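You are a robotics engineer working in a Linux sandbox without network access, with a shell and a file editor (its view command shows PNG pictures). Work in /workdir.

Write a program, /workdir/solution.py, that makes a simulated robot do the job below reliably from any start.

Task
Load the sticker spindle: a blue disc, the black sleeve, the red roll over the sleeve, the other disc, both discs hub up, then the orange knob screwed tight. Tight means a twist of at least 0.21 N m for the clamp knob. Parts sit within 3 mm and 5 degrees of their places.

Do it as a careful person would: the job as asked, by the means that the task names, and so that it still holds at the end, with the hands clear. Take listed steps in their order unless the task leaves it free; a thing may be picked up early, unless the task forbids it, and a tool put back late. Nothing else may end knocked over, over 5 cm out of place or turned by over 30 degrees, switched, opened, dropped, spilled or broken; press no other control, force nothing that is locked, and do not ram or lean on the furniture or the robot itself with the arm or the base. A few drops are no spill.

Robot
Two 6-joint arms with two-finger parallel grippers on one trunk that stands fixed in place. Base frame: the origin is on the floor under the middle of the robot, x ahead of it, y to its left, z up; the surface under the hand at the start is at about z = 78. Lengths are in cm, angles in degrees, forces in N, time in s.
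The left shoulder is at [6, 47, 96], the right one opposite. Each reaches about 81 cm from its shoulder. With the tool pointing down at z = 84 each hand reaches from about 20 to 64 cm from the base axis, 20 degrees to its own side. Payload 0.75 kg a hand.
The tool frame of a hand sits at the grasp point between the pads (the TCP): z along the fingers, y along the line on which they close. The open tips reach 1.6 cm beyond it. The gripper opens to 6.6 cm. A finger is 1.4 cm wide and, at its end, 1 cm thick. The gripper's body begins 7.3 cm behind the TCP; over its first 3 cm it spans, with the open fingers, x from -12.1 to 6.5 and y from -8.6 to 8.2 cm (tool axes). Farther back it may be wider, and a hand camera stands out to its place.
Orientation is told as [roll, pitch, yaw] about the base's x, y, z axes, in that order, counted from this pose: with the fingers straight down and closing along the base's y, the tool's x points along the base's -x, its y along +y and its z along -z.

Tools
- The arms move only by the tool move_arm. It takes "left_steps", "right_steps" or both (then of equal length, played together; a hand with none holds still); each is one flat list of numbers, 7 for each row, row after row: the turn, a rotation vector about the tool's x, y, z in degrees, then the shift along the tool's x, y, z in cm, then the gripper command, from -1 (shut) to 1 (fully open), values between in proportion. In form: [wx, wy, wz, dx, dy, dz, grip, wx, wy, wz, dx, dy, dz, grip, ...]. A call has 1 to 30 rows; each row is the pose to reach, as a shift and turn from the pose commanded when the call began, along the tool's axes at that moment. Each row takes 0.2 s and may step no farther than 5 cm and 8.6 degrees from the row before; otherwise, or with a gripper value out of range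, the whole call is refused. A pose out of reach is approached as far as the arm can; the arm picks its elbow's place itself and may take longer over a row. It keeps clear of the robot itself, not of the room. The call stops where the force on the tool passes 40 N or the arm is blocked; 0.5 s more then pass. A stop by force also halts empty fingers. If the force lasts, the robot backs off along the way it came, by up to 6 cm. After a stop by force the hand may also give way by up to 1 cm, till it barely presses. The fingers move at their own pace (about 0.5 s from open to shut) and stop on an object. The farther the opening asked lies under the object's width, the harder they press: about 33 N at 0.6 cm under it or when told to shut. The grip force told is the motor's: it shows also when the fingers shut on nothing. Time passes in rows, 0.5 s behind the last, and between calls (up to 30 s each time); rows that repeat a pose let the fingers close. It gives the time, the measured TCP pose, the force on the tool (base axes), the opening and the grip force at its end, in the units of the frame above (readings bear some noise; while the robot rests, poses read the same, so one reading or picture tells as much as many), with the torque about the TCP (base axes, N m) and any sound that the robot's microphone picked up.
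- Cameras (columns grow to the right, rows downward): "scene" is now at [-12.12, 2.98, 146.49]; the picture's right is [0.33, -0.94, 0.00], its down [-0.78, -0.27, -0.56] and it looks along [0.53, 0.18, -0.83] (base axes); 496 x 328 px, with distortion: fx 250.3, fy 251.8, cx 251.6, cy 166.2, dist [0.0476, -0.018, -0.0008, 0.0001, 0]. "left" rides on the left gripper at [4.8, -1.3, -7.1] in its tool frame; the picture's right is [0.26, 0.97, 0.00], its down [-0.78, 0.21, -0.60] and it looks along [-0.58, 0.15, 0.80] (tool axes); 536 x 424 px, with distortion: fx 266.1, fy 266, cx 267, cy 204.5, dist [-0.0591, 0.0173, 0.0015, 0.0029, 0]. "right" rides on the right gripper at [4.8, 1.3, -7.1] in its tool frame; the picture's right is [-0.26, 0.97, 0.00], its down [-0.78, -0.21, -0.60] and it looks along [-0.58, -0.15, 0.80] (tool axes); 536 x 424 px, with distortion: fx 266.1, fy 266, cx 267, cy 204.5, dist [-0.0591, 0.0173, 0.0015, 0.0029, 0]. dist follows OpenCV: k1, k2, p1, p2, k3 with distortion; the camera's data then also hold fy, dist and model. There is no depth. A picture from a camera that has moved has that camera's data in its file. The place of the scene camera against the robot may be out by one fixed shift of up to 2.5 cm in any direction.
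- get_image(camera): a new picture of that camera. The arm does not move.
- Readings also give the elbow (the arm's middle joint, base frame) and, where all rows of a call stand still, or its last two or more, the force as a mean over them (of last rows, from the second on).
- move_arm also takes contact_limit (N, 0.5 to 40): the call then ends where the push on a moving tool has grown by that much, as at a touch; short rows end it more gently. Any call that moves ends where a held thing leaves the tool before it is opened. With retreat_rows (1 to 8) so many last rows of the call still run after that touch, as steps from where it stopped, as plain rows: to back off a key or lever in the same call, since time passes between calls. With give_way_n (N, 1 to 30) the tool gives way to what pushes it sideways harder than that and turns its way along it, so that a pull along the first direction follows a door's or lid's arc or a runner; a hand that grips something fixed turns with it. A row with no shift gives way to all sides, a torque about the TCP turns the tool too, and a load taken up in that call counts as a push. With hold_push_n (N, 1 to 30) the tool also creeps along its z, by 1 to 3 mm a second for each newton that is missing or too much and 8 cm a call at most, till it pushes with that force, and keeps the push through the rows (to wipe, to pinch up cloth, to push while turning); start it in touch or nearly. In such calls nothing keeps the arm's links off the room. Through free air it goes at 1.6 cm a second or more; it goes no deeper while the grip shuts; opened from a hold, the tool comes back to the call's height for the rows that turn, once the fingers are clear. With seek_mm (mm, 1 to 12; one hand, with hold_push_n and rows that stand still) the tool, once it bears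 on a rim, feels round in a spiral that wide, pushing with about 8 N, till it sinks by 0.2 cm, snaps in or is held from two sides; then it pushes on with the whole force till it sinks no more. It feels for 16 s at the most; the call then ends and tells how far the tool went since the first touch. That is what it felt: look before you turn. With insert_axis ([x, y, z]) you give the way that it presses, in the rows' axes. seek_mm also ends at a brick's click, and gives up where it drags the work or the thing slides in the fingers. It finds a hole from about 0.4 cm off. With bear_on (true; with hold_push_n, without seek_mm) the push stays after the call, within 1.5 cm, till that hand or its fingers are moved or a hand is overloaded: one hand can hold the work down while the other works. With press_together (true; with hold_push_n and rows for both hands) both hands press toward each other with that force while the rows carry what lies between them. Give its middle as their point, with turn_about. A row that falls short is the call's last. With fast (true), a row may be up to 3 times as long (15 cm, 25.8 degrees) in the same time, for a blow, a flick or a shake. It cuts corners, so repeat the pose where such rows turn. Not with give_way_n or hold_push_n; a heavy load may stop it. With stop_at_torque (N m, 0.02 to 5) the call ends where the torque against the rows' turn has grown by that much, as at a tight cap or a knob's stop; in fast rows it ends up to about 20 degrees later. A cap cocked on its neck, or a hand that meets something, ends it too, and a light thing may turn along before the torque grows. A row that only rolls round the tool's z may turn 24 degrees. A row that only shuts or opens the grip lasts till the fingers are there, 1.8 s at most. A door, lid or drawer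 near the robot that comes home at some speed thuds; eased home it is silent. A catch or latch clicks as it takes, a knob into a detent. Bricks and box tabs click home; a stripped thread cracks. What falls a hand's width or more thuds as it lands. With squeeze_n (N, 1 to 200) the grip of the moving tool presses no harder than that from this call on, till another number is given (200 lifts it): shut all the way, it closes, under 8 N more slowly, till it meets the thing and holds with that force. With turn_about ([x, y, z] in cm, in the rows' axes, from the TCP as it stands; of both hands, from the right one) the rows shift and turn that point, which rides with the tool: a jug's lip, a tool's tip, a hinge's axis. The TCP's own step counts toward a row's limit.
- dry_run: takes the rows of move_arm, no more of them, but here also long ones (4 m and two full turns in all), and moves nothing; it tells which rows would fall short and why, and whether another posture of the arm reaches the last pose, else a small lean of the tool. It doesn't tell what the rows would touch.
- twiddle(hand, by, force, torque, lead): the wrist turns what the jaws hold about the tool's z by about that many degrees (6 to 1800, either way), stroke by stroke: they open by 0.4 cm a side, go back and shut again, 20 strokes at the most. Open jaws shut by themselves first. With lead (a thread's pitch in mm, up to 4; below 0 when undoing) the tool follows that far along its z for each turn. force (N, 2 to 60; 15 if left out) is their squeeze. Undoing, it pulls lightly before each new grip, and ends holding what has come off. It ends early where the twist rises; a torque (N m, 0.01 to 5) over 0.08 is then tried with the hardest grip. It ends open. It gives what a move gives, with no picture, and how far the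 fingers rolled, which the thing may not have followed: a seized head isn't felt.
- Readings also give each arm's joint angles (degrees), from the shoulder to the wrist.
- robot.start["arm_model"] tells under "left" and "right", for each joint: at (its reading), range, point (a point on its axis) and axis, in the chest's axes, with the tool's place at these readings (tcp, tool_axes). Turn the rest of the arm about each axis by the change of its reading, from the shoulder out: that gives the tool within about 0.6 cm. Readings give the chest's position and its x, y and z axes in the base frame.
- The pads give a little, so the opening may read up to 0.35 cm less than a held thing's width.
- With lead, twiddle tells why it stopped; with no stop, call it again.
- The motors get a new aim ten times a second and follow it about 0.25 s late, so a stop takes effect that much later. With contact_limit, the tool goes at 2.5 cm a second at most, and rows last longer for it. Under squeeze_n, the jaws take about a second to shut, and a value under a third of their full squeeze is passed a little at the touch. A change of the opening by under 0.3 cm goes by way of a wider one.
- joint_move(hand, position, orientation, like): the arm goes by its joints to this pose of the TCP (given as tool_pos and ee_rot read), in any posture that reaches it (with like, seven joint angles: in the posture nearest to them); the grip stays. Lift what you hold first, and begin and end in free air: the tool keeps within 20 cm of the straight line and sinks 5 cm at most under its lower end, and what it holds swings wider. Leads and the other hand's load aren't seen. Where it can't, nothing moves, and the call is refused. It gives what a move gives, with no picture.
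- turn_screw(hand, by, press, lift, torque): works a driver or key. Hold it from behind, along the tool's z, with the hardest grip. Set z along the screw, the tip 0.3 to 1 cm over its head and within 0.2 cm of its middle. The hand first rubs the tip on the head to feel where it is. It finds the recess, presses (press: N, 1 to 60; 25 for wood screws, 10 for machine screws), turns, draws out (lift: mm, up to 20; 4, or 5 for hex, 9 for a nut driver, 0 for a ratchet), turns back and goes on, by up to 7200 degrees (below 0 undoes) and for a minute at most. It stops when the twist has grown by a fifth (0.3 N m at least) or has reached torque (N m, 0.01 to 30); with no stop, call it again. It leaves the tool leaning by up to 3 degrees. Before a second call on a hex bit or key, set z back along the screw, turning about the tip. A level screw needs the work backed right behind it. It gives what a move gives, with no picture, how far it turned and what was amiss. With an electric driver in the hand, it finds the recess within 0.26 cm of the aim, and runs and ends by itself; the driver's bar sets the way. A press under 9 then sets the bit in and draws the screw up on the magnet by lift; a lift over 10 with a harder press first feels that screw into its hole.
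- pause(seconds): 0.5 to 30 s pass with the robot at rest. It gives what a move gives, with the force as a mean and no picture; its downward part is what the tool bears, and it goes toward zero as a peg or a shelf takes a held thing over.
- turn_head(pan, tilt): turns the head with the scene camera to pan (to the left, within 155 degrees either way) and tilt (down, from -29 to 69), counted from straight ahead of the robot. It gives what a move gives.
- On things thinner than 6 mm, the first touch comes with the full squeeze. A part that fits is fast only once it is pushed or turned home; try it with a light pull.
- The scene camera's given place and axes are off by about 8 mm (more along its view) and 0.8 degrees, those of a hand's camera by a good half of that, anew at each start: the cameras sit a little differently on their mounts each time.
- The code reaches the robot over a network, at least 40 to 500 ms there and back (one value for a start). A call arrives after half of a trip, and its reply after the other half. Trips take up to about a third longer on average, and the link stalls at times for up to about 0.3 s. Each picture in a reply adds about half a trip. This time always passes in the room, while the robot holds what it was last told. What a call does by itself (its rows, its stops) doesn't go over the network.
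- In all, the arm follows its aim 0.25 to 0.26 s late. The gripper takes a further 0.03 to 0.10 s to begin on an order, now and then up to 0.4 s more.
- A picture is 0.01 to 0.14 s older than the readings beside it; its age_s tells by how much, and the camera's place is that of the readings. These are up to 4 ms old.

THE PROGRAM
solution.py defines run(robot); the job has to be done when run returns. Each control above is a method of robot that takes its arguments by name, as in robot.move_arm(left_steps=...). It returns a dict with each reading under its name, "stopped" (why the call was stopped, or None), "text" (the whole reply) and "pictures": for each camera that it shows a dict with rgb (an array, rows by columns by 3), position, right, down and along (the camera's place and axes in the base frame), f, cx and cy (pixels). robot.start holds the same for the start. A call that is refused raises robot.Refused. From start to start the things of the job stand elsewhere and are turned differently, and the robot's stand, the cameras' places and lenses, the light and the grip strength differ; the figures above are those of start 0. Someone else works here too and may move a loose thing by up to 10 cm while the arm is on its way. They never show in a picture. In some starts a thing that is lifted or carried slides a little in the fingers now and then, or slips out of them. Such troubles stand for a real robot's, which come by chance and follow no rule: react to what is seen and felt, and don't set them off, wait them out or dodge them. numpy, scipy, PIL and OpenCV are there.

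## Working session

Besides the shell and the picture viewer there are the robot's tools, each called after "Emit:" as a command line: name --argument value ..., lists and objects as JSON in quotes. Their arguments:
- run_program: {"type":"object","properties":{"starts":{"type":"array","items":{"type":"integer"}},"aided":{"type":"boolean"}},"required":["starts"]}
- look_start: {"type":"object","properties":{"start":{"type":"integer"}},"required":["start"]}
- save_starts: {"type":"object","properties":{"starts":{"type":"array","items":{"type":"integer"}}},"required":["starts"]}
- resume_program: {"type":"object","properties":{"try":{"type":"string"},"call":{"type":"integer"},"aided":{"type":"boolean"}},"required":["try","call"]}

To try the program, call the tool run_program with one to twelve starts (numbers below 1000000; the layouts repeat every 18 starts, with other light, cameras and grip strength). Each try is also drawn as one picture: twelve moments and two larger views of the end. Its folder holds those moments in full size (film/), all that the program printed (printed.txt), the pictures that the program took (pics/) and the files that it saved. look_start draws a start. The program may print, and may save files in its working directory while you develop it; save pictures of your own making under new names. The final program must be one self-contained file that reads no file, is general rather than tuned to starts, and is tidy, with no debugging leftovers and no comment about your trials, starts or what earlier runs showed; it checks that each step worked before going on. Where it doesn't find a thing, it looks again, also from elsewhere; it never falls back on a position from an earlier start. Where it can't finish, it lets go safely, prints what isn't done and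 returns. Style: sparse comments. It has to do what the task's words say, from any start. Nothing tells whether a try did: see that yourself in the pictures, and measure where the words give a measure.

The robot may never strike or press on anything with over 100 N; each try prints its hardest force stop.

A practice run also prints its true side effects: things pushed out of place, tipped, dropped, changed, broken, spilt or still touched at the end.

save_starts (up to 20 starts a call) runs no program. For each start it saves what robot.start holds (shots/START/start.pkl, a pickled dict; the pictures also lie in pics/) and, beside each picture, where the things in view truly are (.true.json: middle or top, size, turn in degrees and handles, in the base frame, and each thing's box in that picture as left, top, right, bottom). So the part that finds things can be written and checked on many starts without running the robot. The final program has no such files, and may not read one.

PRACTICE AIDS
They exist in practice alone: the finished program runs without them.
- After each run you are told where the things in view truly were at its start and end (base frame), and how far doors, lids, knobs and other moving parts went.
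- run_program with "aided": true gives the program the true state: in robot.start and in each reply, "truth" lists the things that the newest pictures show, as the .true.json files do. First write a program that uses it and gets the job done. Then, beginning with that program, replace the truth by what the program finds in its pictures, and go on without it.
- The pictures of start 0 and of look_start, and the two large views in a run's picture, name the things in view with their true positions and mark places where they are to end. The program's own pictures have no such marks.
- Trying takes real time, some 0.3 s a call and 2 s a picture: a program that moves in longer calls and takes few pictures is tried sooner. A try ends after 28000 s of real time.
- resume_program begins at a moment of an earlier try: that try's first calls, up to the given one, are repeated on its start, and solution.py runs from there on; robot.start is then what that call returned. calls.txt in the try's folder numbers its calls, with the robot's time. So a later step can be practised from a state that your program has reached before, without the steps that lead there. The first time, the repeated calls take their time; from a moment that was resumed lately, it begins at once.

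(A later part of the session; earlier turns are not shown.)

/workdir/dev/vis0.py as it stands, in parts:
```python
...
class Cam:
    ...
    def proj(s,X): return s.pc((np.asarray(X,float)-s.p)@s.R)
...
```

```bash
cd /workdir; cat dev/ba.py; echo ------; cat dev/ba2.py; echo -----; cat dev/fing3.py; echo ----; cat dev/kinfit.py; echo ---; cat dev/e5.py; cat dev/up.py dev/sheet.py
```

```text
import sys; sys.path.insert(0,'/workdir/dev')
from vis0 import *
from scipy.optimize import least_squares
from scipy.ndimage import map_coordinates
BLUE=(-1,0,1); COOL=(-.15,0,1); LUM=(.33,.34,.33); DARK=(-.33,-.34,-.33); ORG=(1,-1.4,0); UNW=(-1,0,.8); RED=(1,-1.4,.5)
D=dict(dt=.3,hr=1.2,db=.55,sb=.55,rc=1.35,kr=1.33,k0=.6,kb=.45,br=4.4,bh=.8,cr=1.7,ch=1.1,sr=.5,sh=9.,tr=.3,th=11.,eb=5.4,bz=.6,bor=.5,DR=4.,RR=2.8,SR=1.2)
def model(kind,D):
    if kind=='disc': return [(D['DR'],0,D['dt']),(D['hr'],0,1.8)],[('far',D['DR'],D['dt'],BLUE),('near',D['DR'],0,BLUE),('all',D['db'],1.8,DARK),('near',D['hr'],1.8,LUM)]
    if kind=='sleeve': return [(D['SR'],0,4.4)],[('far',D['SR'],4.4,UNW),('near',D['SR'],0,UNW),('side',D['SR'],(.2,4.2),UNW),('all',D['sb'],4.4,DARK)]
    if kind=='roll': return [(D['RR'],0,5.6)],[('all',D['RR'],5.6,(0,.5,.5)),('all',D['rc'],5.6,DARK)]
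    if kind=='knob': return [(D['kr'],D['k0'],1.8)],[('far',D['kr'],1.8,ORG),('near',D['kr'],D['k0'],ORG),('all',D['kb'],1.8,(-.6,1,0))]
    if kind=='base': return [(D['br'],0,D['bh']),(D['sr'],0,D['sh']),(D['tr'],0,D['th'])],[('far',D['br'],D['bh'],COOL),('near',D['br'],0,COOL),('near',D['cr'],D['ch'],LUM),('side',D['sr'],(4,8.3),COOL),('side',D['tr'],(D['sh']+.6,D['th']-.2),COOL),('far',D['tr']*.8,D['th'],COOL)]
def points(kind,D,c,eye):
    e=eye-c; d=np.hypot(*e[:2]); a0=np.arctan2(e[1],e[0]); P=[];N=[];C=[];I=[]
    for i,(w,r,z,ch) in enumerate(model(kind,D)[1]):
        t=np.arccos(min(r/d,1)); n=60 if r>2 else 24 if r>.4 else 10
        if w=='side':
            a=np.repeat([a0-t,a0+t],8); z=np.tile(np.linspace(*z,8),2)
        else:
            s=(np.arange(n)+.5)/n
            a=a0+{'far':t+s*(2*np.pi-2*t),'near':(2*s-1)*t*.9,'all':s*2*np.pi}[w]
            if w=='near': a=a[::2]
            z=np.full(len(a),z)
        u=np.c_[np.cos(a),np.sin(a),0*a]
        P.append(c+r*u+np.outer(z,[0,0,1])); N.append(u); C.append(np.tile(ch,(len(a),1))); I+=[i]*len(a)
        T=np.tile([0,0,1.],(len(a),1)) if w=='side' else np.c_[-u[:,1],u[:,0],0*a]
        N[-1]=np.stack([u,T],1)
    return np.vstack(P),np.vstack(N),np.vstack(C),np.array(I)
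def hidden(P,eye,c,cyls):
    d=eye-P; out=np.zeros(len(P),bool); o=P-c
    for r,z0,z1 in cyls:
        t0=np.clip((z0-o[:,2])/d[:,2],0,1); t1=np.clip((z1-.02-o[:,2])/d[:,2],0,1)
        t=np.clip(-(o[:,:2]*d[:,:2]).sum(1)/(d[:,:2]**2).sum(1),t0,t1)
        out|=(t1>t0)&(np.linalg.norm(o[:,:2]+t[:,None]*d[:,:2],axis=1)<r-.03)
    return out
def search(cam,P,N,C,L):
    uv=cam.proj(P); t=cam.proj(P+.01*N[:,1])-uv; t/=np.linalg.norm(t,axis=1)[:,None]; n=np.c_[t[:,1],-t[:,0]]
    n*=np.sign(((cam.proj(P+.01*N[:,0])-uv)*n).sum(1))[:,None]
    s=np.arange(-L-1,L+1.01,.25)
    X=uv[:,None,None]+s[None,:,None,None]*n[:,None,None]+np.array([-1,0,1.])[None,None,:,None]*t[:,None,None]
    v=sum(map_coordinates(cam.f[...,k],[X[...,1],X[...,0]],order=1,mode='nearest').mean(2)*C[:,k,None] for k in range(3))
    g=v[:,:-8]-v[:,8:]; s=s[4:-4]
    j=np.argmax(g*np.exp(-.5*(s/L)**2),1)
    r=np.arange(len(P)); w=np.maximum(g-.5*g[r,j][:,None],0)*(np.abs(s[None]-s[j][:,None])<2.6)
    off=(w*s).sum(1)/(w.sum(1)+1e-9)
    H,W=cam.f.shape[:2]
    ok=(g[r,j]>4)&(j>0)&(j<len(s)-1)&(uv[:,0]>3)&(uv[:,0]<W-4)&(uv[:,1]>3)&(uv[:,1]<H-4)&(((P-cam.p)@cam.R[:,2])/np.linalg.norm(P-cam.p,axis=1)>.55)
    return uv+off[:,None]*n,n,ok
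def fingers(h):
    m=np.zeros((424,536),np.uint8)
    for pl in ([(-1,130),(205,115),(205,160),(80,424),(-1,424)],[(345,185),(365,158),(536,260),(536,424),(400,424)]):
        pl=np.array(pl)
        if h=='right': pl[:,0]=544-pl[:,0]; pl[:,1]+=8
        cv2.fillPoly(m,[pl],1)
    return m
NAMES={'guide disc':'disc','core sleeve':'sleeve','sticker roll':'roll','clamp knob':'knob'}
def setpose(c,x): c.R=Rot.from_rotvec(np.radians(x[3:6])).as_matrix()@c.R0; c.p=c.p0+x[:3]
def collect(c,objs,D,L):
    out=[]
    for k,(kind,pos) in enumerate(objs):
        P,N,C,I=points(kind,D,pos,c.p); m,n,ok=search(c,P,N,C,L)
        for k2,p2 in objs: ok&=~hidden(P,c.p,p2,model(k2,D)[0])
        ij=np.clip(np.nan_to_num(m).round().astype(int),0,[535,423]); ok&=c.mask[ij[:,1],ij[:,0]]==0
        if ok.sum()>8: out.append((k,m,n,ok,I))
    return out
def resid(c,objs,D,obs):
    return np.concatenate([(((c.proj(points(objs[k][0],D,objs[k][1],c.p)[0])-m)*n).sum(1))[ok] for k,m,n,ok,I in obs]+[np.zeros(1)])
def draw(c,objs,D,obs,k=2):
    im=cv2.resize(c.rgb,None,fx=k,fy=k,interpolation=cv2.INTER_CUBIC)[...,::-1].copy()
    for j,m,n,ok,I in obs:
        uv=c.proj(points(objs[j][0],D,objs[j][1],c.p)[0])
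        for a,b in zip(uv[ok],m[ok]):
            cv2.circle(im,tuple(((b+.5)*k).astype(int)),1,(0,0,255),-1); cv2.circle(im,tuple(((a+.5)*k).astype(int)),1,(0,255,0),-1)
    return im
def prep(h,p):
    c=Cam(p); c.R0=c.R.copy(); c.p0=c.p.copy(); c.f=c.rgb.astype(np.float32); c.mask=fingers(h); c.h=h; c.x=np.zeros(6); return c
def fitcam(c,objs,D,Ls=(20,14,10,6,4,3)):
    for L in Ls:
        obs=collect(c,objs,D,L)
        def f(x): setpose(c,x); return np.r_[resid(c,objs,D,obs),x[:3]/.5*L/4,x[3:]/3*L/4]
        c.x=least_squares(f,c.x,loss='cauchy',f_scale=L/5).x; setpose(c,c.x)
    return obs
if __name__=='__main__':
    P=pics('005_start0'); T=P[0][3]['truth']
    objs=[(NAMES[t['name']],np.array(t['centre'][:2]+[78.])) for t in T if t['name'] in NAMES]+[('base',np.array([42.3,2.6,78.]))]
    cams=[]
    for h,p,last,o in P:
        if h=='scene' or last[h+'_finger_gap']<6: continue
        c=prep(h,p); c.last=last; fitcam(c,objs,D); cams.append(c)
    keys=list(D); 
    for it in range(3):
        O=[collect(c,objs,D,4 if it else 6) for c in cams]; o0=[o[1].copy() for o in objs]; d0=np.array([D[k] for k in keys])
        nd=len(keys); no=2*len(objs)
        def f(x):
            Dn=dict(zip(keys,x[:nd])); ob=[(o[0],np.r_[x[nd+2*i:nd+2*i+2],78]) for i,o in enumerate(objs)]; r=[]
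            for i,c in enumerate(cams):
                y=x[nd+no+6*i:][:6]; setpose(c,y); r+=[resid(c,ob,Dn,O[i]),y[:3]/3,y[3:]/15]
            r.append((x[:nd]-d0)/3); r.append((x[nd:nd+no-2]-np.array([t['centre'][:2] for t in T if t['name'] in NAMES]).ravel())*10)
            return np.concatenate(r)
        x=np.r_[d0,np.array(o0)[:,:2].ravel(),np.concatenate([c.x for c in cams])]
        for _ in range(4):
            r=f(x); J=np.array([(f(x+1e-4*e)-r)/1e-4 for e in np.eye(len(x))]).T; w=1/(1+(r/.6)**2)
            x=x-np.linalg.solve(J.T@(J*w[:,None]),J.T@(r*w))
        r=f(x); D.update(zip(keys,x[:nd])); objs=[(o[0],np.r_[x[nd+2*i:nd+2*i+2],78]) for i,o in enumerate(objs)]
        for i,c in enumerate(cams): c.x=x[nd+no+6*i:][:6]
        print({k:round(float(v),3) for k,v in D.items()},objs,np.median(abs(r)))
    for c in cams:
        p=np.array(c.last[c.h+'_tool_pos']); E=c.R@c.R0.T; pt=c.p+E@(p-c.p0)
        Rt=Rot.from_euler('xyz',c.last[c.h+'_ee_rot'],degrees=True).as_matrix()@np.diag([-1.,1,-1])
        print(c.h,p,c.last[c.h+'_ee_rot'],'cam',c.x,'tcp',pt-p,'rot tool',Rt.T@c.x[3:])
    pickle.dump((cams,objs,D,O),open('/workdir/dev/ba.pkl','wb'))
    cv2.imwrite('/workdir/dev/z.png',np.vstack([np.hstack([draw(cams[i],objs,D,O[i],2)[:560,100:900] for i in pr]) for pr in ((9,12),(14,25))]))
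------
import ba
from ba import *
D.update(dt=.36,hr=1.21,db=.53,sb=.52,rc=1.41,kr=1.35,k0=.66,kb=.46,br=4.4,bh=.75,cr=1.79,ch=1.3,sr=.47,sh=9.,tr=.29,th=10.7,dh=1.8,shh=4.4,rh=5.6,kh=1.8)
for k in ('eb','bz','bor','sh'): D.pop(k)
def model(kind,D):
    if kind=='disc': return [(D['DR'],0,D['dt']),(D['hr'],0,D['dh'])],[('far',D['DR'],D['dt'],BLUE),('near',D['DR'],0,BLUE),('all',D['db'],D['dh'],DARK),('near',D['hr'],D['dh'],LUM)]
    if kind=='sleeve': return [(D['SR'],0,D['shh'])],[('far',D['SR'],D['shh'],UNW),('near',D['SR'],0,UNW),('side',D['SR'],(.2,4.2),UNW),('all',D['sb'],D['shh'],DARK)]
    if kind=='roll': return [(D['RR'],0,D['rh'])],[('all',D['RR'],D['rh'],(0,.5,.5)),('all',D['rc'],D['rh'],DARK)]
    if kind=='knob': return [(D['kr'],D['k0'],D['kh'])],[('far',D['kr'],D['kh'],ORG),('near',D['kr'],D['k0'],ORG),('all',D['kb'],D['kh'],(-.6,1,0))]
    if kind=='base': return [(D['br'],0,D['bh']),(D['sr'],0,9),(D['tr'],0,D['th'])],[('far',D['br'],D['bh'],COOL),('near',D['br'],0,COOL),('near',D['cr'],D['ch'],LUM),('side',D['sr'],(6,8.3),COOL),('side',D['tr'],(9.6,D['th']-.2),COOL),('far',D['tr']*.8,D['th'],COOL)]
ba.model=model
def solve(runs,base,free=True):
    P=sum([pics(r) for r in runs],[]); T=P[0][3]['truth']
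    objs=[(NAMES[t['name']],np.array(t['centre'][:2]+[78.])) for t in T if t['name'] in NAMES]+[('base',np.array(base+[78.]))]
    tp=np.array([o[1][:2] for o in objs[:-1]]).ravel(); cams=[]; prev={}
    for h,p,last,o in P:
        if h=='scene' or last[h+'_finger_gap']<6 or last[h+'_ee_rot'][1]<-45: continue
        c=prep(h,p); c.last=last; c.pic=p
        if h in prev: c.x=prev[h].copy(); setpose(c,c.x)
        fitcam(c,objs,D); cams.append(c); prev[h]=c.x
    keys=list(D) if free else []; nd=len(keys); no=2*len(objs); ng=nd+no
    G=np.r_[[D[k] for k in keys],np.array([o[1][:2] for o in objs]).ravel()]; G0=G.copy()
    def un(G): return {**D,**dict(zip(keys,G[:nd]))},[(o[0],np.r_[G[nd+2*i:nd+2*i+2],78]) for i,o in enumerate(objs)]
    for it in range(3):
        Dn,ob=un(G); O=[collect(c,ob,Dn,4 if it else 6) for c in cams]
        for _ in range(2):
            n=ng+6*len(cams); H=np.zeros((n,n)); g=np.zeros(n); R=[]
            for i,c in enumerate(cams):
                def one(z): setpose(c,z[ng:]); Dn,ob=un(z[:ng]); return np.r_[resid(c,ob,Dn,O[i]),z[ng:ng+3]/3,z[ng+3:]/15]
                z=np.r_[G,c.x]; r=one(z); J=np.array([(one(z+1e-4*e)-r)/1e-4 for e in np.eye(ng+6)]).T; w=1/(1+(r/.6)**2)
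                ix=np.r_[0:ng,ng+6*i:ng+6*i+6]; H[np.ix_(ix,ix)]+=J.T@(J*w[:,None]); g[ix]+=J.T@(r*w); R.append(r)
            W=np.r_[np.full(nd,.1),np.full(no-2,3e4),0,0]; H[:ng,:ng]+=np.diag(W); g[:ng]+=W*(G-G0)
            d=-np.linalg.solve(H,g); G=G+d[:ng]
            for i,c in enumerate(cams): c.x=c.x+d[ng+6*i:][:6]; setpose(c,c.x)
    Dn,ob=un(G); print({k:round(float(v),3) for k,v in Dn.items()},ob,np.median(abs(np.concatenate(R))))
    for c,r in zip(cams,R): c.n=len(r)
    return cams,ob,Dn
if __name__=='__main__':
    a=solve(['006_start0','005_start0'],[42.25,2.5]); D.update(a[2])
    c=Cam(pics('006_start3')[0][1]); print(c.hit([[257,166]],78.8))
    b=solve(['006_start3'],[36.5,-3.],True)
    pickle.dump((a,b),open('/workdir/dev/ba2.pkl','wb'))
    for cams,_,_ in (a,b):
        for c in cams[:16]: print(c.h,c.last[c.h+'_tool_pos'],c.last[c.h+'_ee_rot'],c.x,c.n)
-----
from fing import *
from ba import search
def lines(F,gap,h):
    xa,xb,x1,y1,a1,t,x3,y3,y0=F; P=[];N=[]
    for sg in (-1,1):
        for a,b,n,k,(s0,s1) in (((xa,y0,1.6),(xb,y0,1.6),(0,-1,.3),6,(.2,.8)),((xb,y0,1.6),(x1,y1,-5),(-1,-1,0),24,(.04,.97)),((a1,t,1.6),(x3,y3,-4),(.5,1,1),24,(.04,.75))):
            a=np.array(a,float);b=np.array(b,float); s=np.linspace(s0,s1,k)[:,None]
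            P.append((a+s*(b-a)+[0,gap/2,0])*[1,sg,1]); N.append(np.tile(np.array([np.array(n)/np.linalg.norm(n),(b-a)/np.linalg.norm(b-a)])*[1,sg,1],(k,1,1)))
    return np.vstack(P),np.vstack(N)
def setp(c,x): c.p=c.p0+x[:3]; c.R=Rot.from_rotvec(np.radians(x[3:])).as_matrix()@c.R0
def obs(c,F,L):
    P,N=lines(F,c.gap,c.h); m,n,ok=search(c,P,N,np.tile([-.5,-.4,-.1],(len(P),1)),L)
    if c.gap<5:
        k=0 if c.h=='left' else 54; ok[k:k+30]=0; ok[k+42:k+54]=0
    return m,n,ok
def res(c,F,o): m,n,ok=o; return ((c.proj(lines(F,c.gap,c.h)[0])-m)*n).sum(1)[ok]
if __name__=='__main__':
    F=np.array([1.09,.03,-.75,0,1.09,.15,2.3,2.3,0]); P=pics('006_start0')
    M0={'left':np.array([.04,-.46,-.22,-.09,-.23,.02]),'right':np.array([.2,.35,.16,.25,-.04,0])}
    C=[]
    for h in M0:
        c0=incam(*[p for p in P if p[0]==h][0][:3])
        for p in [p for p in P if p[0]==h][7:12]:
            c=incam(*p[:3]); c.p0=c0.p0; c.R0=c0.R0; C.append(c); print(h,c.gap)
    z=np.r_[F,M0['left'],M0['right']]; z0=z.copy()
    def st(z):
        for c in C: setp(c,z[9:15] if c.h=='left' else z[15:])
    for L in (10,6,4,3):
        st(z); O=[obs(c,z[:9],L) for c in C]
        def f(z):
            st(z); return np.concatenate([res(c,z[:9],o) for c,o in zip(C,O)]+[(z[9:]-z0[9:])/np.tile([.05,.05,.2,.2,.2,.2],2),[(z[0]-z[4])*10,(z[5]-.15)*10]])
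        s=least_squares(f,z,loss='cauchy',f_scale=.7); z=s.x; print(z[:9].round(3).tolist(),z[9:],np.median(abs(s.fun)))
    ims=[]
    for c in (C[0],C[3],C[9],C[8]):
        im=cv2.resize((255*(c.rgb/255.)**.6).astype(np.uint8),None,fx=1.5,fy=1.5)[...,::-1].copy()
        for a in c.proj(lines(z[:9],c.gap,c.h)[0]): cv2.circle(im,tuple(((a+.5)*1.5).astype(int)),1,(0,0,255),-1)
        ims.append(im[130:])
    cv2.imwrite('/workdir/dev/z.png',np.vstack([np.hstack(ims[:2]),np.hstack(ims[2:])]))
----
from ba2 import *
import base
from base import Kin,qread,rpy
a,b=pickle.load(open('/workdir/dev/ba2.pkl','rb'))
cams,ob,Dn=a
st=pickle.load(open('/workdir/runs/006_start0/log.pkl','rb'))[0][2]
for h in ('left','right'):
    K=Kin(st,h); c0=Cam(st['pictures'][h]); Rt=rpy(st[h+'_ee_rot']); mp=Rt.T@(c0.p-st[h+'_tool_pos']); mR=Rt.T@c0.R
    C=[c for c in cams if c.h==h]
    for c in C:
        R=c.R0@mR.T; c.q=K.ik(c.p0-R@mp,R,qread(c.last,h)); O=collect(c,ob,Dn,4); x=c.x.copy()
        def f(x): setpose(c,x); return resid(c,ob,Dn,O)
        r=f(x); J=np.array([(f(x+1e-4*e)-r)/1e-4 for e in np.eye(6)]).T; f(x); w=1/(1+(r/.6)**2)
        c.W=np.linalg.cholesky(np.linalg.inv(np.linalg.inv(J.T@(J*w[:,None]))*2**2+np.diag([.02**2]*3+[.05**2]*3)).astype(float)).T
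    for flex in (0,1):
        def pred(c,z):
            J=K.fk(c.q)[2]; p,R,_=K.fk(c.q+np.radians(z[:6]+flex*np.r_[0,z[12]*J[2,1],z[13]*J[2,2],0,z[14]*J[2,4],0]/50))
            return p+R@(mp+z[6:9]),R@Rot.from_rotvec(np.radians(z[9:12])).as_matrix()@mR
        def err(c,z): p,R=pred(c,z); return np.r_[p-c.p,np.degrees(Rot.from_matrix(R@c.R.T).as_rotvec())]
        s=least_squares(lambda z:np.concatenate([c.W@err(c,z) for c in C]+[z[:6]/3,z[6:9]/.5,z[9:12]/.5,z[12:]/3]),np.zeros(15),loss='soft_l1',f_scale=2)
        print(h,flex,s.x,s.cost)
        if not flex or h=='right':
          for c in C:
            p,R=pred(c,s.x); X=np.r_[c.last[h+'_tool_pos'][:2],80]; loc=c.R.T@(X-c.p)
            print('   ',c.last[h+'_tool_pos'],c.last[h+'_ee_rot'],err(c,s.x),'table',p+R@loc-X,round(float(np.linalg.norm(c.W@err(c,s.x))),1))
---
def run(robot):
    r=Log(robot)
    try:
        L=Arm(r,'left'); Rr=Arm(r,'right'); Rr.go([22,-26,106],toolR(40,0))
        P=np.array([42,2.5,94.]); R=toolR(-50,10); L.go(P,R); L.go(P,R)
        K=L.K
        def send(qs):
            p0,Ra,_=K.fk(L.qc); rows=[]
            for q in qs: p,Rq,_=K.fk(q); rows+=row(p0,Ra,p,Rq,1)
            L.qc=qs[-1]; L.read(r.move_arm(left_steps=rows))
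        q0=L.q.copy(); c0=L.qc.copy(); st=np.radians([.1,.3,.15,.1,.1,.1])
        for s in [1]*8+[-1]*13+[1]*9:
            send([L.qc+s*st]); print(np.degrees(L.qc-c0),np.degrees(L.q-q0),L.o['left_wrist_force'])
        rg=np.random.default_rng(0)
        for amps,rep in (([1.5,1.3,1.1,.9,.7,.4],2),([2,1.7,1.5,1.3,1.1,.9,.7,.4],1),([1.2,1,.8,.5],2)):
            print(amps,rep)
            for k in range(3):
                T=P+rg.uniform(-.5,.5,3); qt=K.ik(T,R,L.q)
                for it in range(3):
                    qc=L.qc+qt-L.q
                    send([qc+a*(-1)**i*BAND*[1,1,-1,1,1,1] for i,a in enumerate(amps) for _ in range(rep)]+[qc])
                    print('  ',k,L.p-T,np.degrees(L.q-qt),np.degrees(L.q-L.qc),L.o['left_wrist_force'])
    finally: r.save()
import sys,cv2
f=sys.argv[1]; im=cv2.imread(f)
if len(sys.argv)>2:
    x0,y0,x1,y1=map(int,sys.argv[2:6]); im=im[y0:y1,x0:x1]
k=min(1200/im.shape[1],950/im.shape[0])
cv2.imwrite('/workdir/dev/z.png',cv2.resize(im,None,fx=k,fy=k,interpolation=cv2.INTER_CUBIC)); print(k)
import sys,glob,cv2,numpy as np
run=sys.argv[1]; fs=sorted(glob.glob(f'/workdir/runs/{run}/pics/*.png'))
a,b=int(sys.argv[2]),int(sys.argv[3]); st=int(sys.argv[4]) if len(sys.argv)>4 else 1
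fs=fs[a:b:st]; ims=[]
for f in fs:
    im=cv2.resize(cv2.imread(f),(402,318),interpolation=cv2.INTER_AREA); cv2.putText(im,f.split('/')[-1][:-4],(4,310),0,.6,(0,255,255),2); ims.append(im)
while len(ims)%4: ims.append(ims[0]*0)
cv2.imwrite('/workdir/dev/z.png',np.vstack([np.hstack(ims[i:i+4]) for i in range(0,len(ims),4)]))
```

View /workdir/start0/pics/000_scene.png

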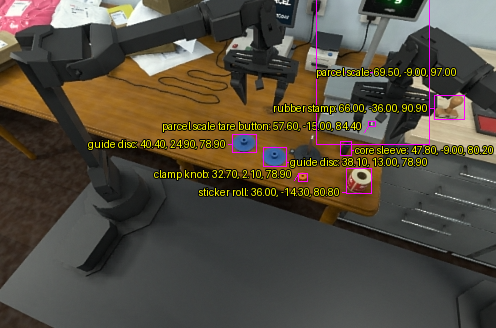

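```bash
cd /workdir; python dev/sheet.py 006_start0 0 24 2; python - <<'E'
import json,glob,pickle,numpy as np
for n in range(18):
    T={}
    for f in glob.glob(f'shots/{n}/pics/*.true.json'):
        for t in json.load(open(f))['things']:
            T[(t['name'],tuple(t.get('centre',t.get('top',[0]))))]=t
    print(n,[(k[0].split()[-1],k[1][:2]) for k in sorted(T) if k[0] in('guide disc','core sleeve','sticker roll','clamp knob','parcel scale')])
st=pickle.load(open('shots/0/start.pkl','rb'))
print(st.keys()); print(st['arm_model']['left']); print(st['text'])
E
```

```text
0 [('knob', (32.7, 2.1)), ('sleeve', (47.8, -9.0)), ('disc', (38.1, 13.0)), ('disc', (40.4, 24.9)), ('scale', (69.5, -9.0)), ('roll', (36.0, -14.3))]
1 [('knob', (34.3, -10.1)), ('sleeve', (32.6, -15.4)), ('disc', (38.3, 13.4)), ('disc', (51.5, 8.5)), ('scale', (69.5, -19.0)), ('roll', (47.1, -24.5))]
2 [('knob', (39.3, 3.4)), ('sleeve', (52.5, 16.6)), ('disc', (37.2, 18.2)), ('disc', (54.5, 26.9)), ('roll', (42.9, -6.5))]
3 [('knob', (27.0, -6.6)), ('sleeve', (51.3, 7.3)), ('disc', (34.1, 11.9)), ('disc', (46.5, 15.8)), ('scale', (64.5, -14.0)), ('roll', (35.0, -16.0))]
4 [('knob', (48.6, 4.7)), ('sleeve', (37.1, -13.0)), ('disc', (39.8, 24.5)), ('disc', (40.1, 12.5)), ('roll', (28.3, -16.2))]
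5 [('knob', (45.5, -13.4)), ('sleeve', (44.4, -27.2)), ('disc', (26.7, -9.3)), ('disc', (32.2, 15.1)), ('roll', (30.3, -24.3))]
6 [('knob', (29.1, 3.4)), ('sleeve', (45.5, -7.1)), ('disc', (30.6, 25.7)), ('disc', (44.9, 25.3)), ('scale', (64.5, 1.0)), ('roll', (37.4, 0.9))]
7 [('knob', (50.2, -9.3)), ('sleeve', (34.1, -6.7)), ('disc', (34.9, 5.0)), ('disc', (50.5, 10.1)), ('roll', (39.0, -24.3))]
8 [('knob', (36.3, -2.9)), ('sleeve', (48.6, -3.5)), ('disc', (36.4, 13.2)), ('disc', (49.3, 7.0)), ('scale', (69.5, -19.0)), ('roll', (49.4, -20.9))]
9 [('knob', (38.8, -12.9)), ('sleeve', (39.9, -2.8)), ('disc', (42.5, 18.4)), ('disc', (56.7, 20.0)), ('roll', (53.1, -4.8))]
10 [('knob', (31.7, -21.3)), ('sleeve', (45.3, -8.3)), ('disc', (28.9, -4.4)), ('disc', (34.9, 13.1)), ('scale', (64.5, -24.0)), ('roll', (53.3, -5.4))]
11 [('knob', (36.7, -9.8)), ('sleeve', (51.2, 11.4)), ('disc', (36.5, 16.4)), ('disc', (43.1, 30.2)), ('roll', (44.5, -8.3))]
12 [('knob', (46.2, -22.5)), ('sleeve', (32.8, 2.7)), ('disc', (38.8, 20.9)), ('disc', (50.5, 13.0)), ('scale', (69.5, -14.0)), ('roll', (38.3, 9.0))]
13 [('knob', (27.3, -5.5)), ('sleeve', (30.7, 12.1)), ('disc', (34.3, 21.5)), ('disc', (47.4, 16.7)), ('scale', (64.5, -9.0)), ('roll', (34.3, -9.8))]
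14 [('knob', (56.1, 21.6)), ('sleeve', (37.1, 22.9)), ('disc', (46.2, 22.7)), ('disc', (56.1, 35.3)), ('roll', (53.3, -4.8))]
15 [('knob', (37.5, -18.8)), ('sleeve', (38.2, -13.3)), ('disc', (43.1, 27.8)), ('disc', (46.3, 16.3)), ('scale', (69.5, -9.0)), ('roll', (47.9, -11.5))]
16 [('knob', (43.8, -7.9)), ('sleeve', (28.1, -21.1)), ('disc', (32.7, 8.3)), ('disc', (34.0, 25.0)), ('scale', (64.5, -14.0)), ('roll', (38.2, -19.1))]
17 [('knob', (32.2, 3.1)), ('sleeve', (36.7, -5.6)), ('disc', (30.4, 36.0)), ('disc', (43.2, 33.1)), ('scale', (64.5, 1.0)), ('roll', (43.5, 1.7))]
dict_keys(['stopped', 'text', 'time_s', 'left_tool_pos', 'left_ee_rot', 'left_wrist_force', 'left_ft_torque', 'left_finger_gap', 'left_grasp_force', 'left_joint angles', 'left_elbow', 'right_tool_pos', 'right_ee_rot', 'right_wrist_force', 'right_ft_torque', 'right_finger_gap', 'right_grasp_force', 'right_joint angles', 'right_elbow', 'chest position', 'chest axes', 'head pan, tilt', 'pictures', 'arm_model'])
{'at': [50.15, 7.47, 0.0, 77.86, 0.13, 95.37, 50.13], 'range': [[-175.0, 175.0], [-104.0, 70.0], [0.0, 0.0], [2.0, 178.0], [-175.0, 175.0], [-105.0, 126.0], [-175.0, 175.0]], 'point': [[6.0, 47.0, -4.8], [6.0, 47.0, 0.0], [6.0, 47.0, 0.0], [12.28, 39.47, 28.97], [25.05, 24.17, 30.6], [31.44, 16.51, 31.41], [31.34, 16.6, 20.94]], 'axis': [[0.0, 0.0, -1.0], [0.7678, 0.6407, 0.0], [0.0, 0.0, 0.0], [0.7678, 0.6407, 0.0], [-0.6386, 0.7652, -0.0813], [0.7679, 0.6406, -0.0022], [0.0096, -0.0081, 0.9999]], 'slides': [False, False, False, False, False, False, False], 'tcp': [31.26, 16.68, 11.44], 'tool_axes': [[-1.0, -0.0002, 0.0088], [-0.0001, 1.0, 0.0081], [-0.0088, 0.0081, -0.9999]]}
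time_s: 0.0
left_tool_pos: [31.27, 16.67, 107.45]
left_ee_rot: [0.5, 0.5, 0.0]
left_wrist_force: [-0.3, -0.3, -0.7]
left_ft_torque: [-0.02, 0.0, 0.0]
left_finger_gap: 6.61
left_grasp_force: 0.0
left_joint angles: [50.2, 7.5, 0.0, 77.9, 0.1, 95.4, 50.1]
left_elbow: [12.36, 39.69, 124.88]
right_tool_pos: [33.88, -10.24, 104.18]
right_ee_rot: [-0.6, 0.5, 0.1]
right_wrist_force: [-0.5, -0.2, 0.3]
right_ft_torque: [-0.05, -0.01, 0.0]
right_finger_gap: 6.61
right_grasp_force: 0.1
right_joint angles: [52.8, 21.4, 0.0, 64.0, 0.0, 95.3, 52.7]
right_elbow: [16.13, -33.94, 121.61]
chest position: [-0.0, 0.01, 96.0]
chest axes: [[1.0, 0.0, 0.0], [0.0, 1.0, 0.0], [0.0, 0.0, 1.0]]
head pan, tilt: [19.1, 56.0]
```

View /workdir/dev/z.png

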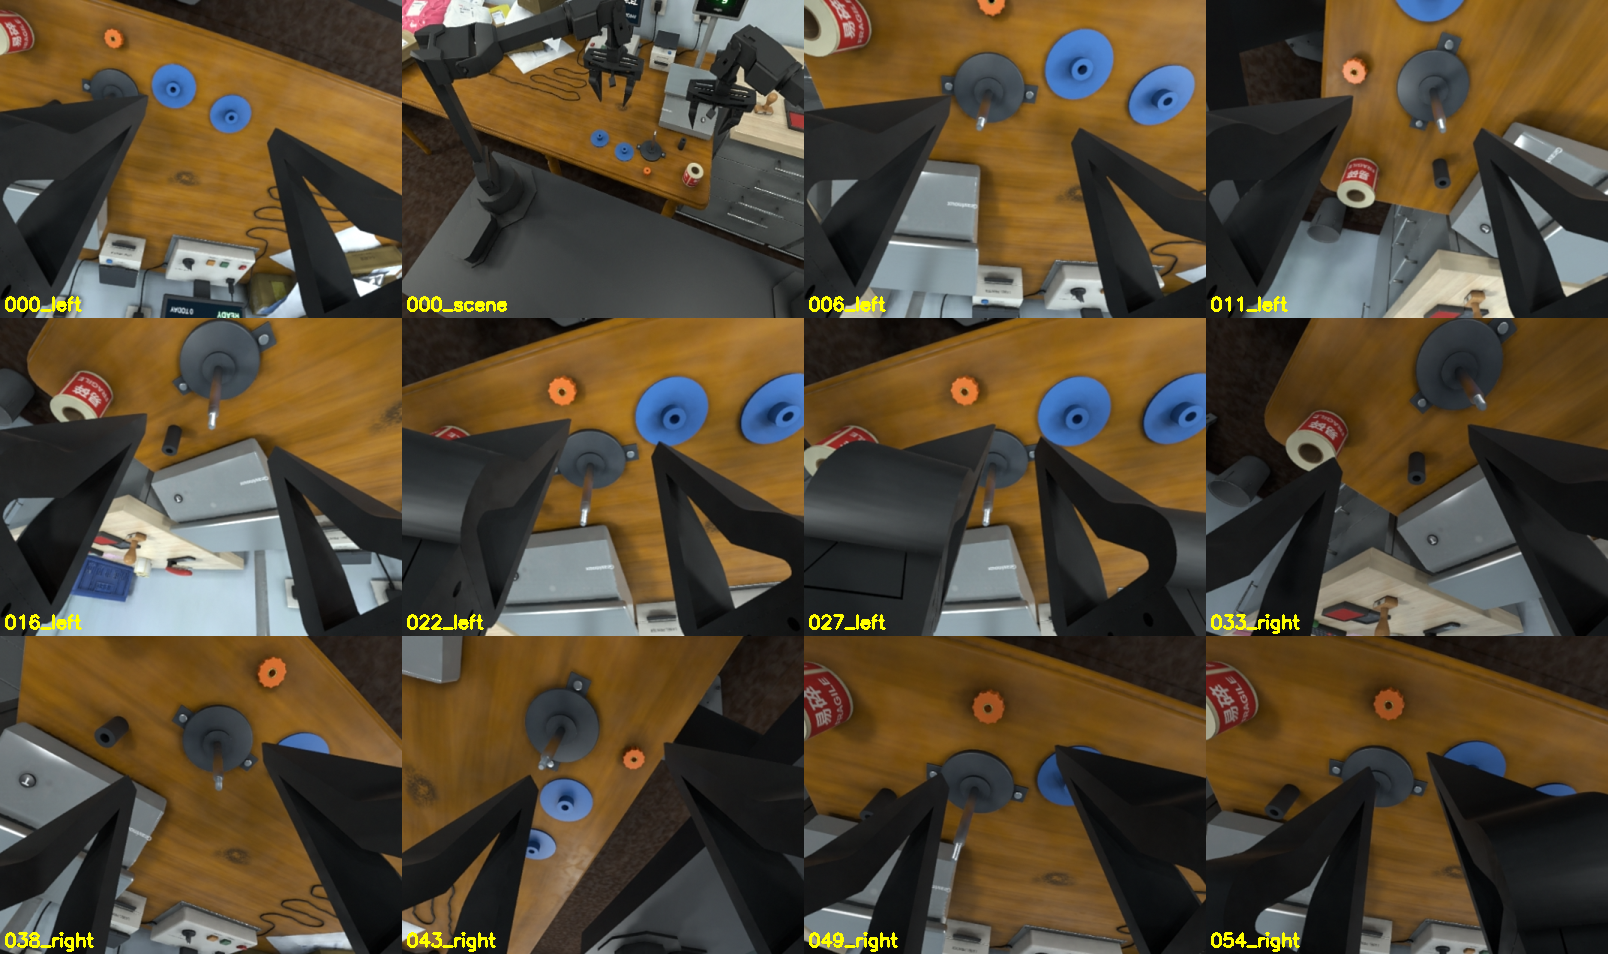

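Emit:
save_starts --starts '[18,19,20,21,22,23,24,25,26,27,28,29,30,31,32,33,34,35]'

```text
shots/18: start.pkl, pics/000_scene.true.json, pics/000_right.true.json, pics/000_left.true.json
shots/19: start.pkl, pics/000_scene.true.json, pics/000_right.true.json, pics/000_left.true.json
shots/20: start.pkl, pics/000_scene.true.json, pics/000_right.true.json, pics/000_left.true.json
shots/21: start.pkl, pics/000_scene.true.json, pics/000_right.true.json, pics/000_left.true.json
shots/22: start.pkl, pics/000_scene.true.json, pics/000_right.true.json, pics/000_left.true.json
shots/23: start.pkl, pics/000_scene.true.json, pics/000_right.true.json, pics/000_left.true.json
shots/24: start.pkl, pics/000_scene.true.json, pics/000_right.true.json, pics/000_left.true.json
shots/25: start.pkl, pics/000_scene.true.json, pics/000_right.true.json, pics/000_left.true.json
shots/26: start.pkl, pics/000_scene.true.json, pics/000_right.true.json, pics/000_left.true.json
shots/27: start.pkl, pics/000_scene.true.json, pics/000_right.true.json, pics/000_left.true.json
shots/28: start.pkl, pics/000_scene.true.json, pics/000_right.true.json, pics/000_left.true.json
shots/29: start.pkl, pics/000_scene.true.json, pics/000_right.true.json, pics/000_left.true.json
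shots/30: start.pkl, pics/000_scene.true.json, pics/000_right.true.json, pics/000_left.true.json
shots/31: start.pkl, pics/000_scene.true.json, pics/000_right.true.json, pics/000_left.true.json
shots/32: start.pkl, pics/000_scene.true.json, pics/000_right.true.json, pics/000_left.true.json
shots/33: start.pkl, pics/000_scene.true.json, pics/000_right.true.json, pics/000_left.true.json
shots/34: start.pkl, pics/000_scene.true.json, pics/000_right.true.json, pics/000_left.true.json
shots/35: start.pkl, pics/000_scene.true.json, pics/000_right.true.json, pics/000_left.true.json
```

```bash
cd /workdir; python - <<'E'
import pickle,numpy as np,cv2,sys
sys.path.insert(0,'dev')
from vis0 import *
ims=[]
for n in range(36):
    st=pickle.load(open(f'shots/{n}/start.pkl','rb')); c=Cam(st['pictures']['scene'])
    X,Y=np.meshgrid(np.arange(70,15,-.25),np.arange(45,-40,-.25),indexing='ij')
    uv=c.proj(np.stack([X,Y,X*0+78],-1)).astype(np.float32)
    im=cv2.remap(c.rgb,uv[...,0],uv[...,1],cv2.INTER_LINEAR)[...,::-1].copy()
    im=cv2.resize(im,None,fx=.8,fy=.8)
    cv2.putText(im,str(n),(3,170),0,.5,(0,255,255),1); ims.append(im)
cv2.imwrite('dev/z.png',np.vstack([np.hstack(ims[i:i+6]) for i in range(0,36,6)]))
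print(st['pictures']['left']['position'],st['pictures']['left']['right'],st['pictures']['scene']['position'],st['head pan, tilt'])
for n in range(0,36,3):
    st=pickle.load(open(f'shots/{n}/start.pkl','rb')); print(n,st['pictures']['scene']['position'],st['head pan, tilt'],st['left_tool_pos'],st['right_tool_pos'],st['left_finger_gap'],st['chest position'],st['arm_model']['left']['point'][1])
E
```

```text
[ 33.86  30.23 115.3 ] [-0.25  0.97  0.01] [-10.46   2.1  148.12] [11.6, 46.5]
0 [-12.12   2.98 146.49] [19.1, 56.0] [31.27, 16.67, 107.45] [33.88, -10.24, 104.18] 6.61 [-0.0, 0.01, 96.0] [6.0, 47.0, 0.0]
3 [-11.51  -0.05 146.6 ] [-0.3, 55.4] [31.56, 16.09, 104.34] [33.18, -12.37, 104.2] 6.62 [0.0, 0.0, 95.99] [6.0, 47.0, 0.0]
6 [-11.51   3.81 147.44] [22.5, 50.3] [39.58, 30.7, 108.5] [28.86, -2.89, 104.1] 6.58 [-0.0, 0.01, 96.0] [6.0, 47.0, 0.0]
9 [-11.32   2.47 147.16] [14.7, 51.9] [32.21, 14.83, 104.34] [34.17, -9.33, 104.24] 6.61 [-0.0, 0.01, 96.0] [6.0, 47.0, 0.0]
12 [-10.72   1.99 147.74] [11.3, 48.6] [31.81, 15.62, 104.31] [32.73, -13.51, 104.27] 6.6 [-0.01, 0.01, 96.02] [6.0, 47.0, 0.0]
15 [-12.19   0.84 145.98] [5.6, 59.3] [32.84, 13.27, 104.28] [32.44, -14.17, 104.34] 6.59 [-0.0, -0.02, 96.02] [6.0, 47.0, 0.0]
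18 [-11.93   2.5  146.52] [15.9, 55.9] [32.54, 13.93, 104.28] [28.01, -7.32, 107.84] 6.6 [0.02, 0.0, 96.01] [6.0, 47.0, 0.0]
21 [-12.08  -2.36 146.34] [-15.4, 57.0] [30.54, 18.0, 110.22] [27.14, -10.35, 108.99] 6.57 [0.0, -0.01, 96.01] [6.0, 47.0, 0.0]
24 [-11.39   5.06 148.34] [28.5, 45.3] [30.24, 28.86, 115.98] [28.81, -3.44, 104.13] 6.58 [-0.0, 0.01, 96.01] [6.0, 47.0, 0.0]
27 [ -9.6   -1.05 149.23] [-5.4, 40.7] [36.79, 19.93, 104.33] [33.02, -12.89, 104.28] 6.62 [-0.02, 0.0, 95.99] [6.0, 47.0, 0.0]
30 [-12.98  -1.4  145.4 ] [-10.3, 63.5] [31.42, 16.34, 104.34] [32.57, -13.97, 104.36] 6.6 [0.02, -0.0, 96.0] [6.0, 47.0, 0.0]
33 [-10.78   2.42 147.8 ] [13.7, 48.3] [31.56, 16.17, 107.12] [32.17, -14.85, 104.37] 6.55 [-0.01, -0.0, 95.99] [6.0, 47.0, 0.0]
```

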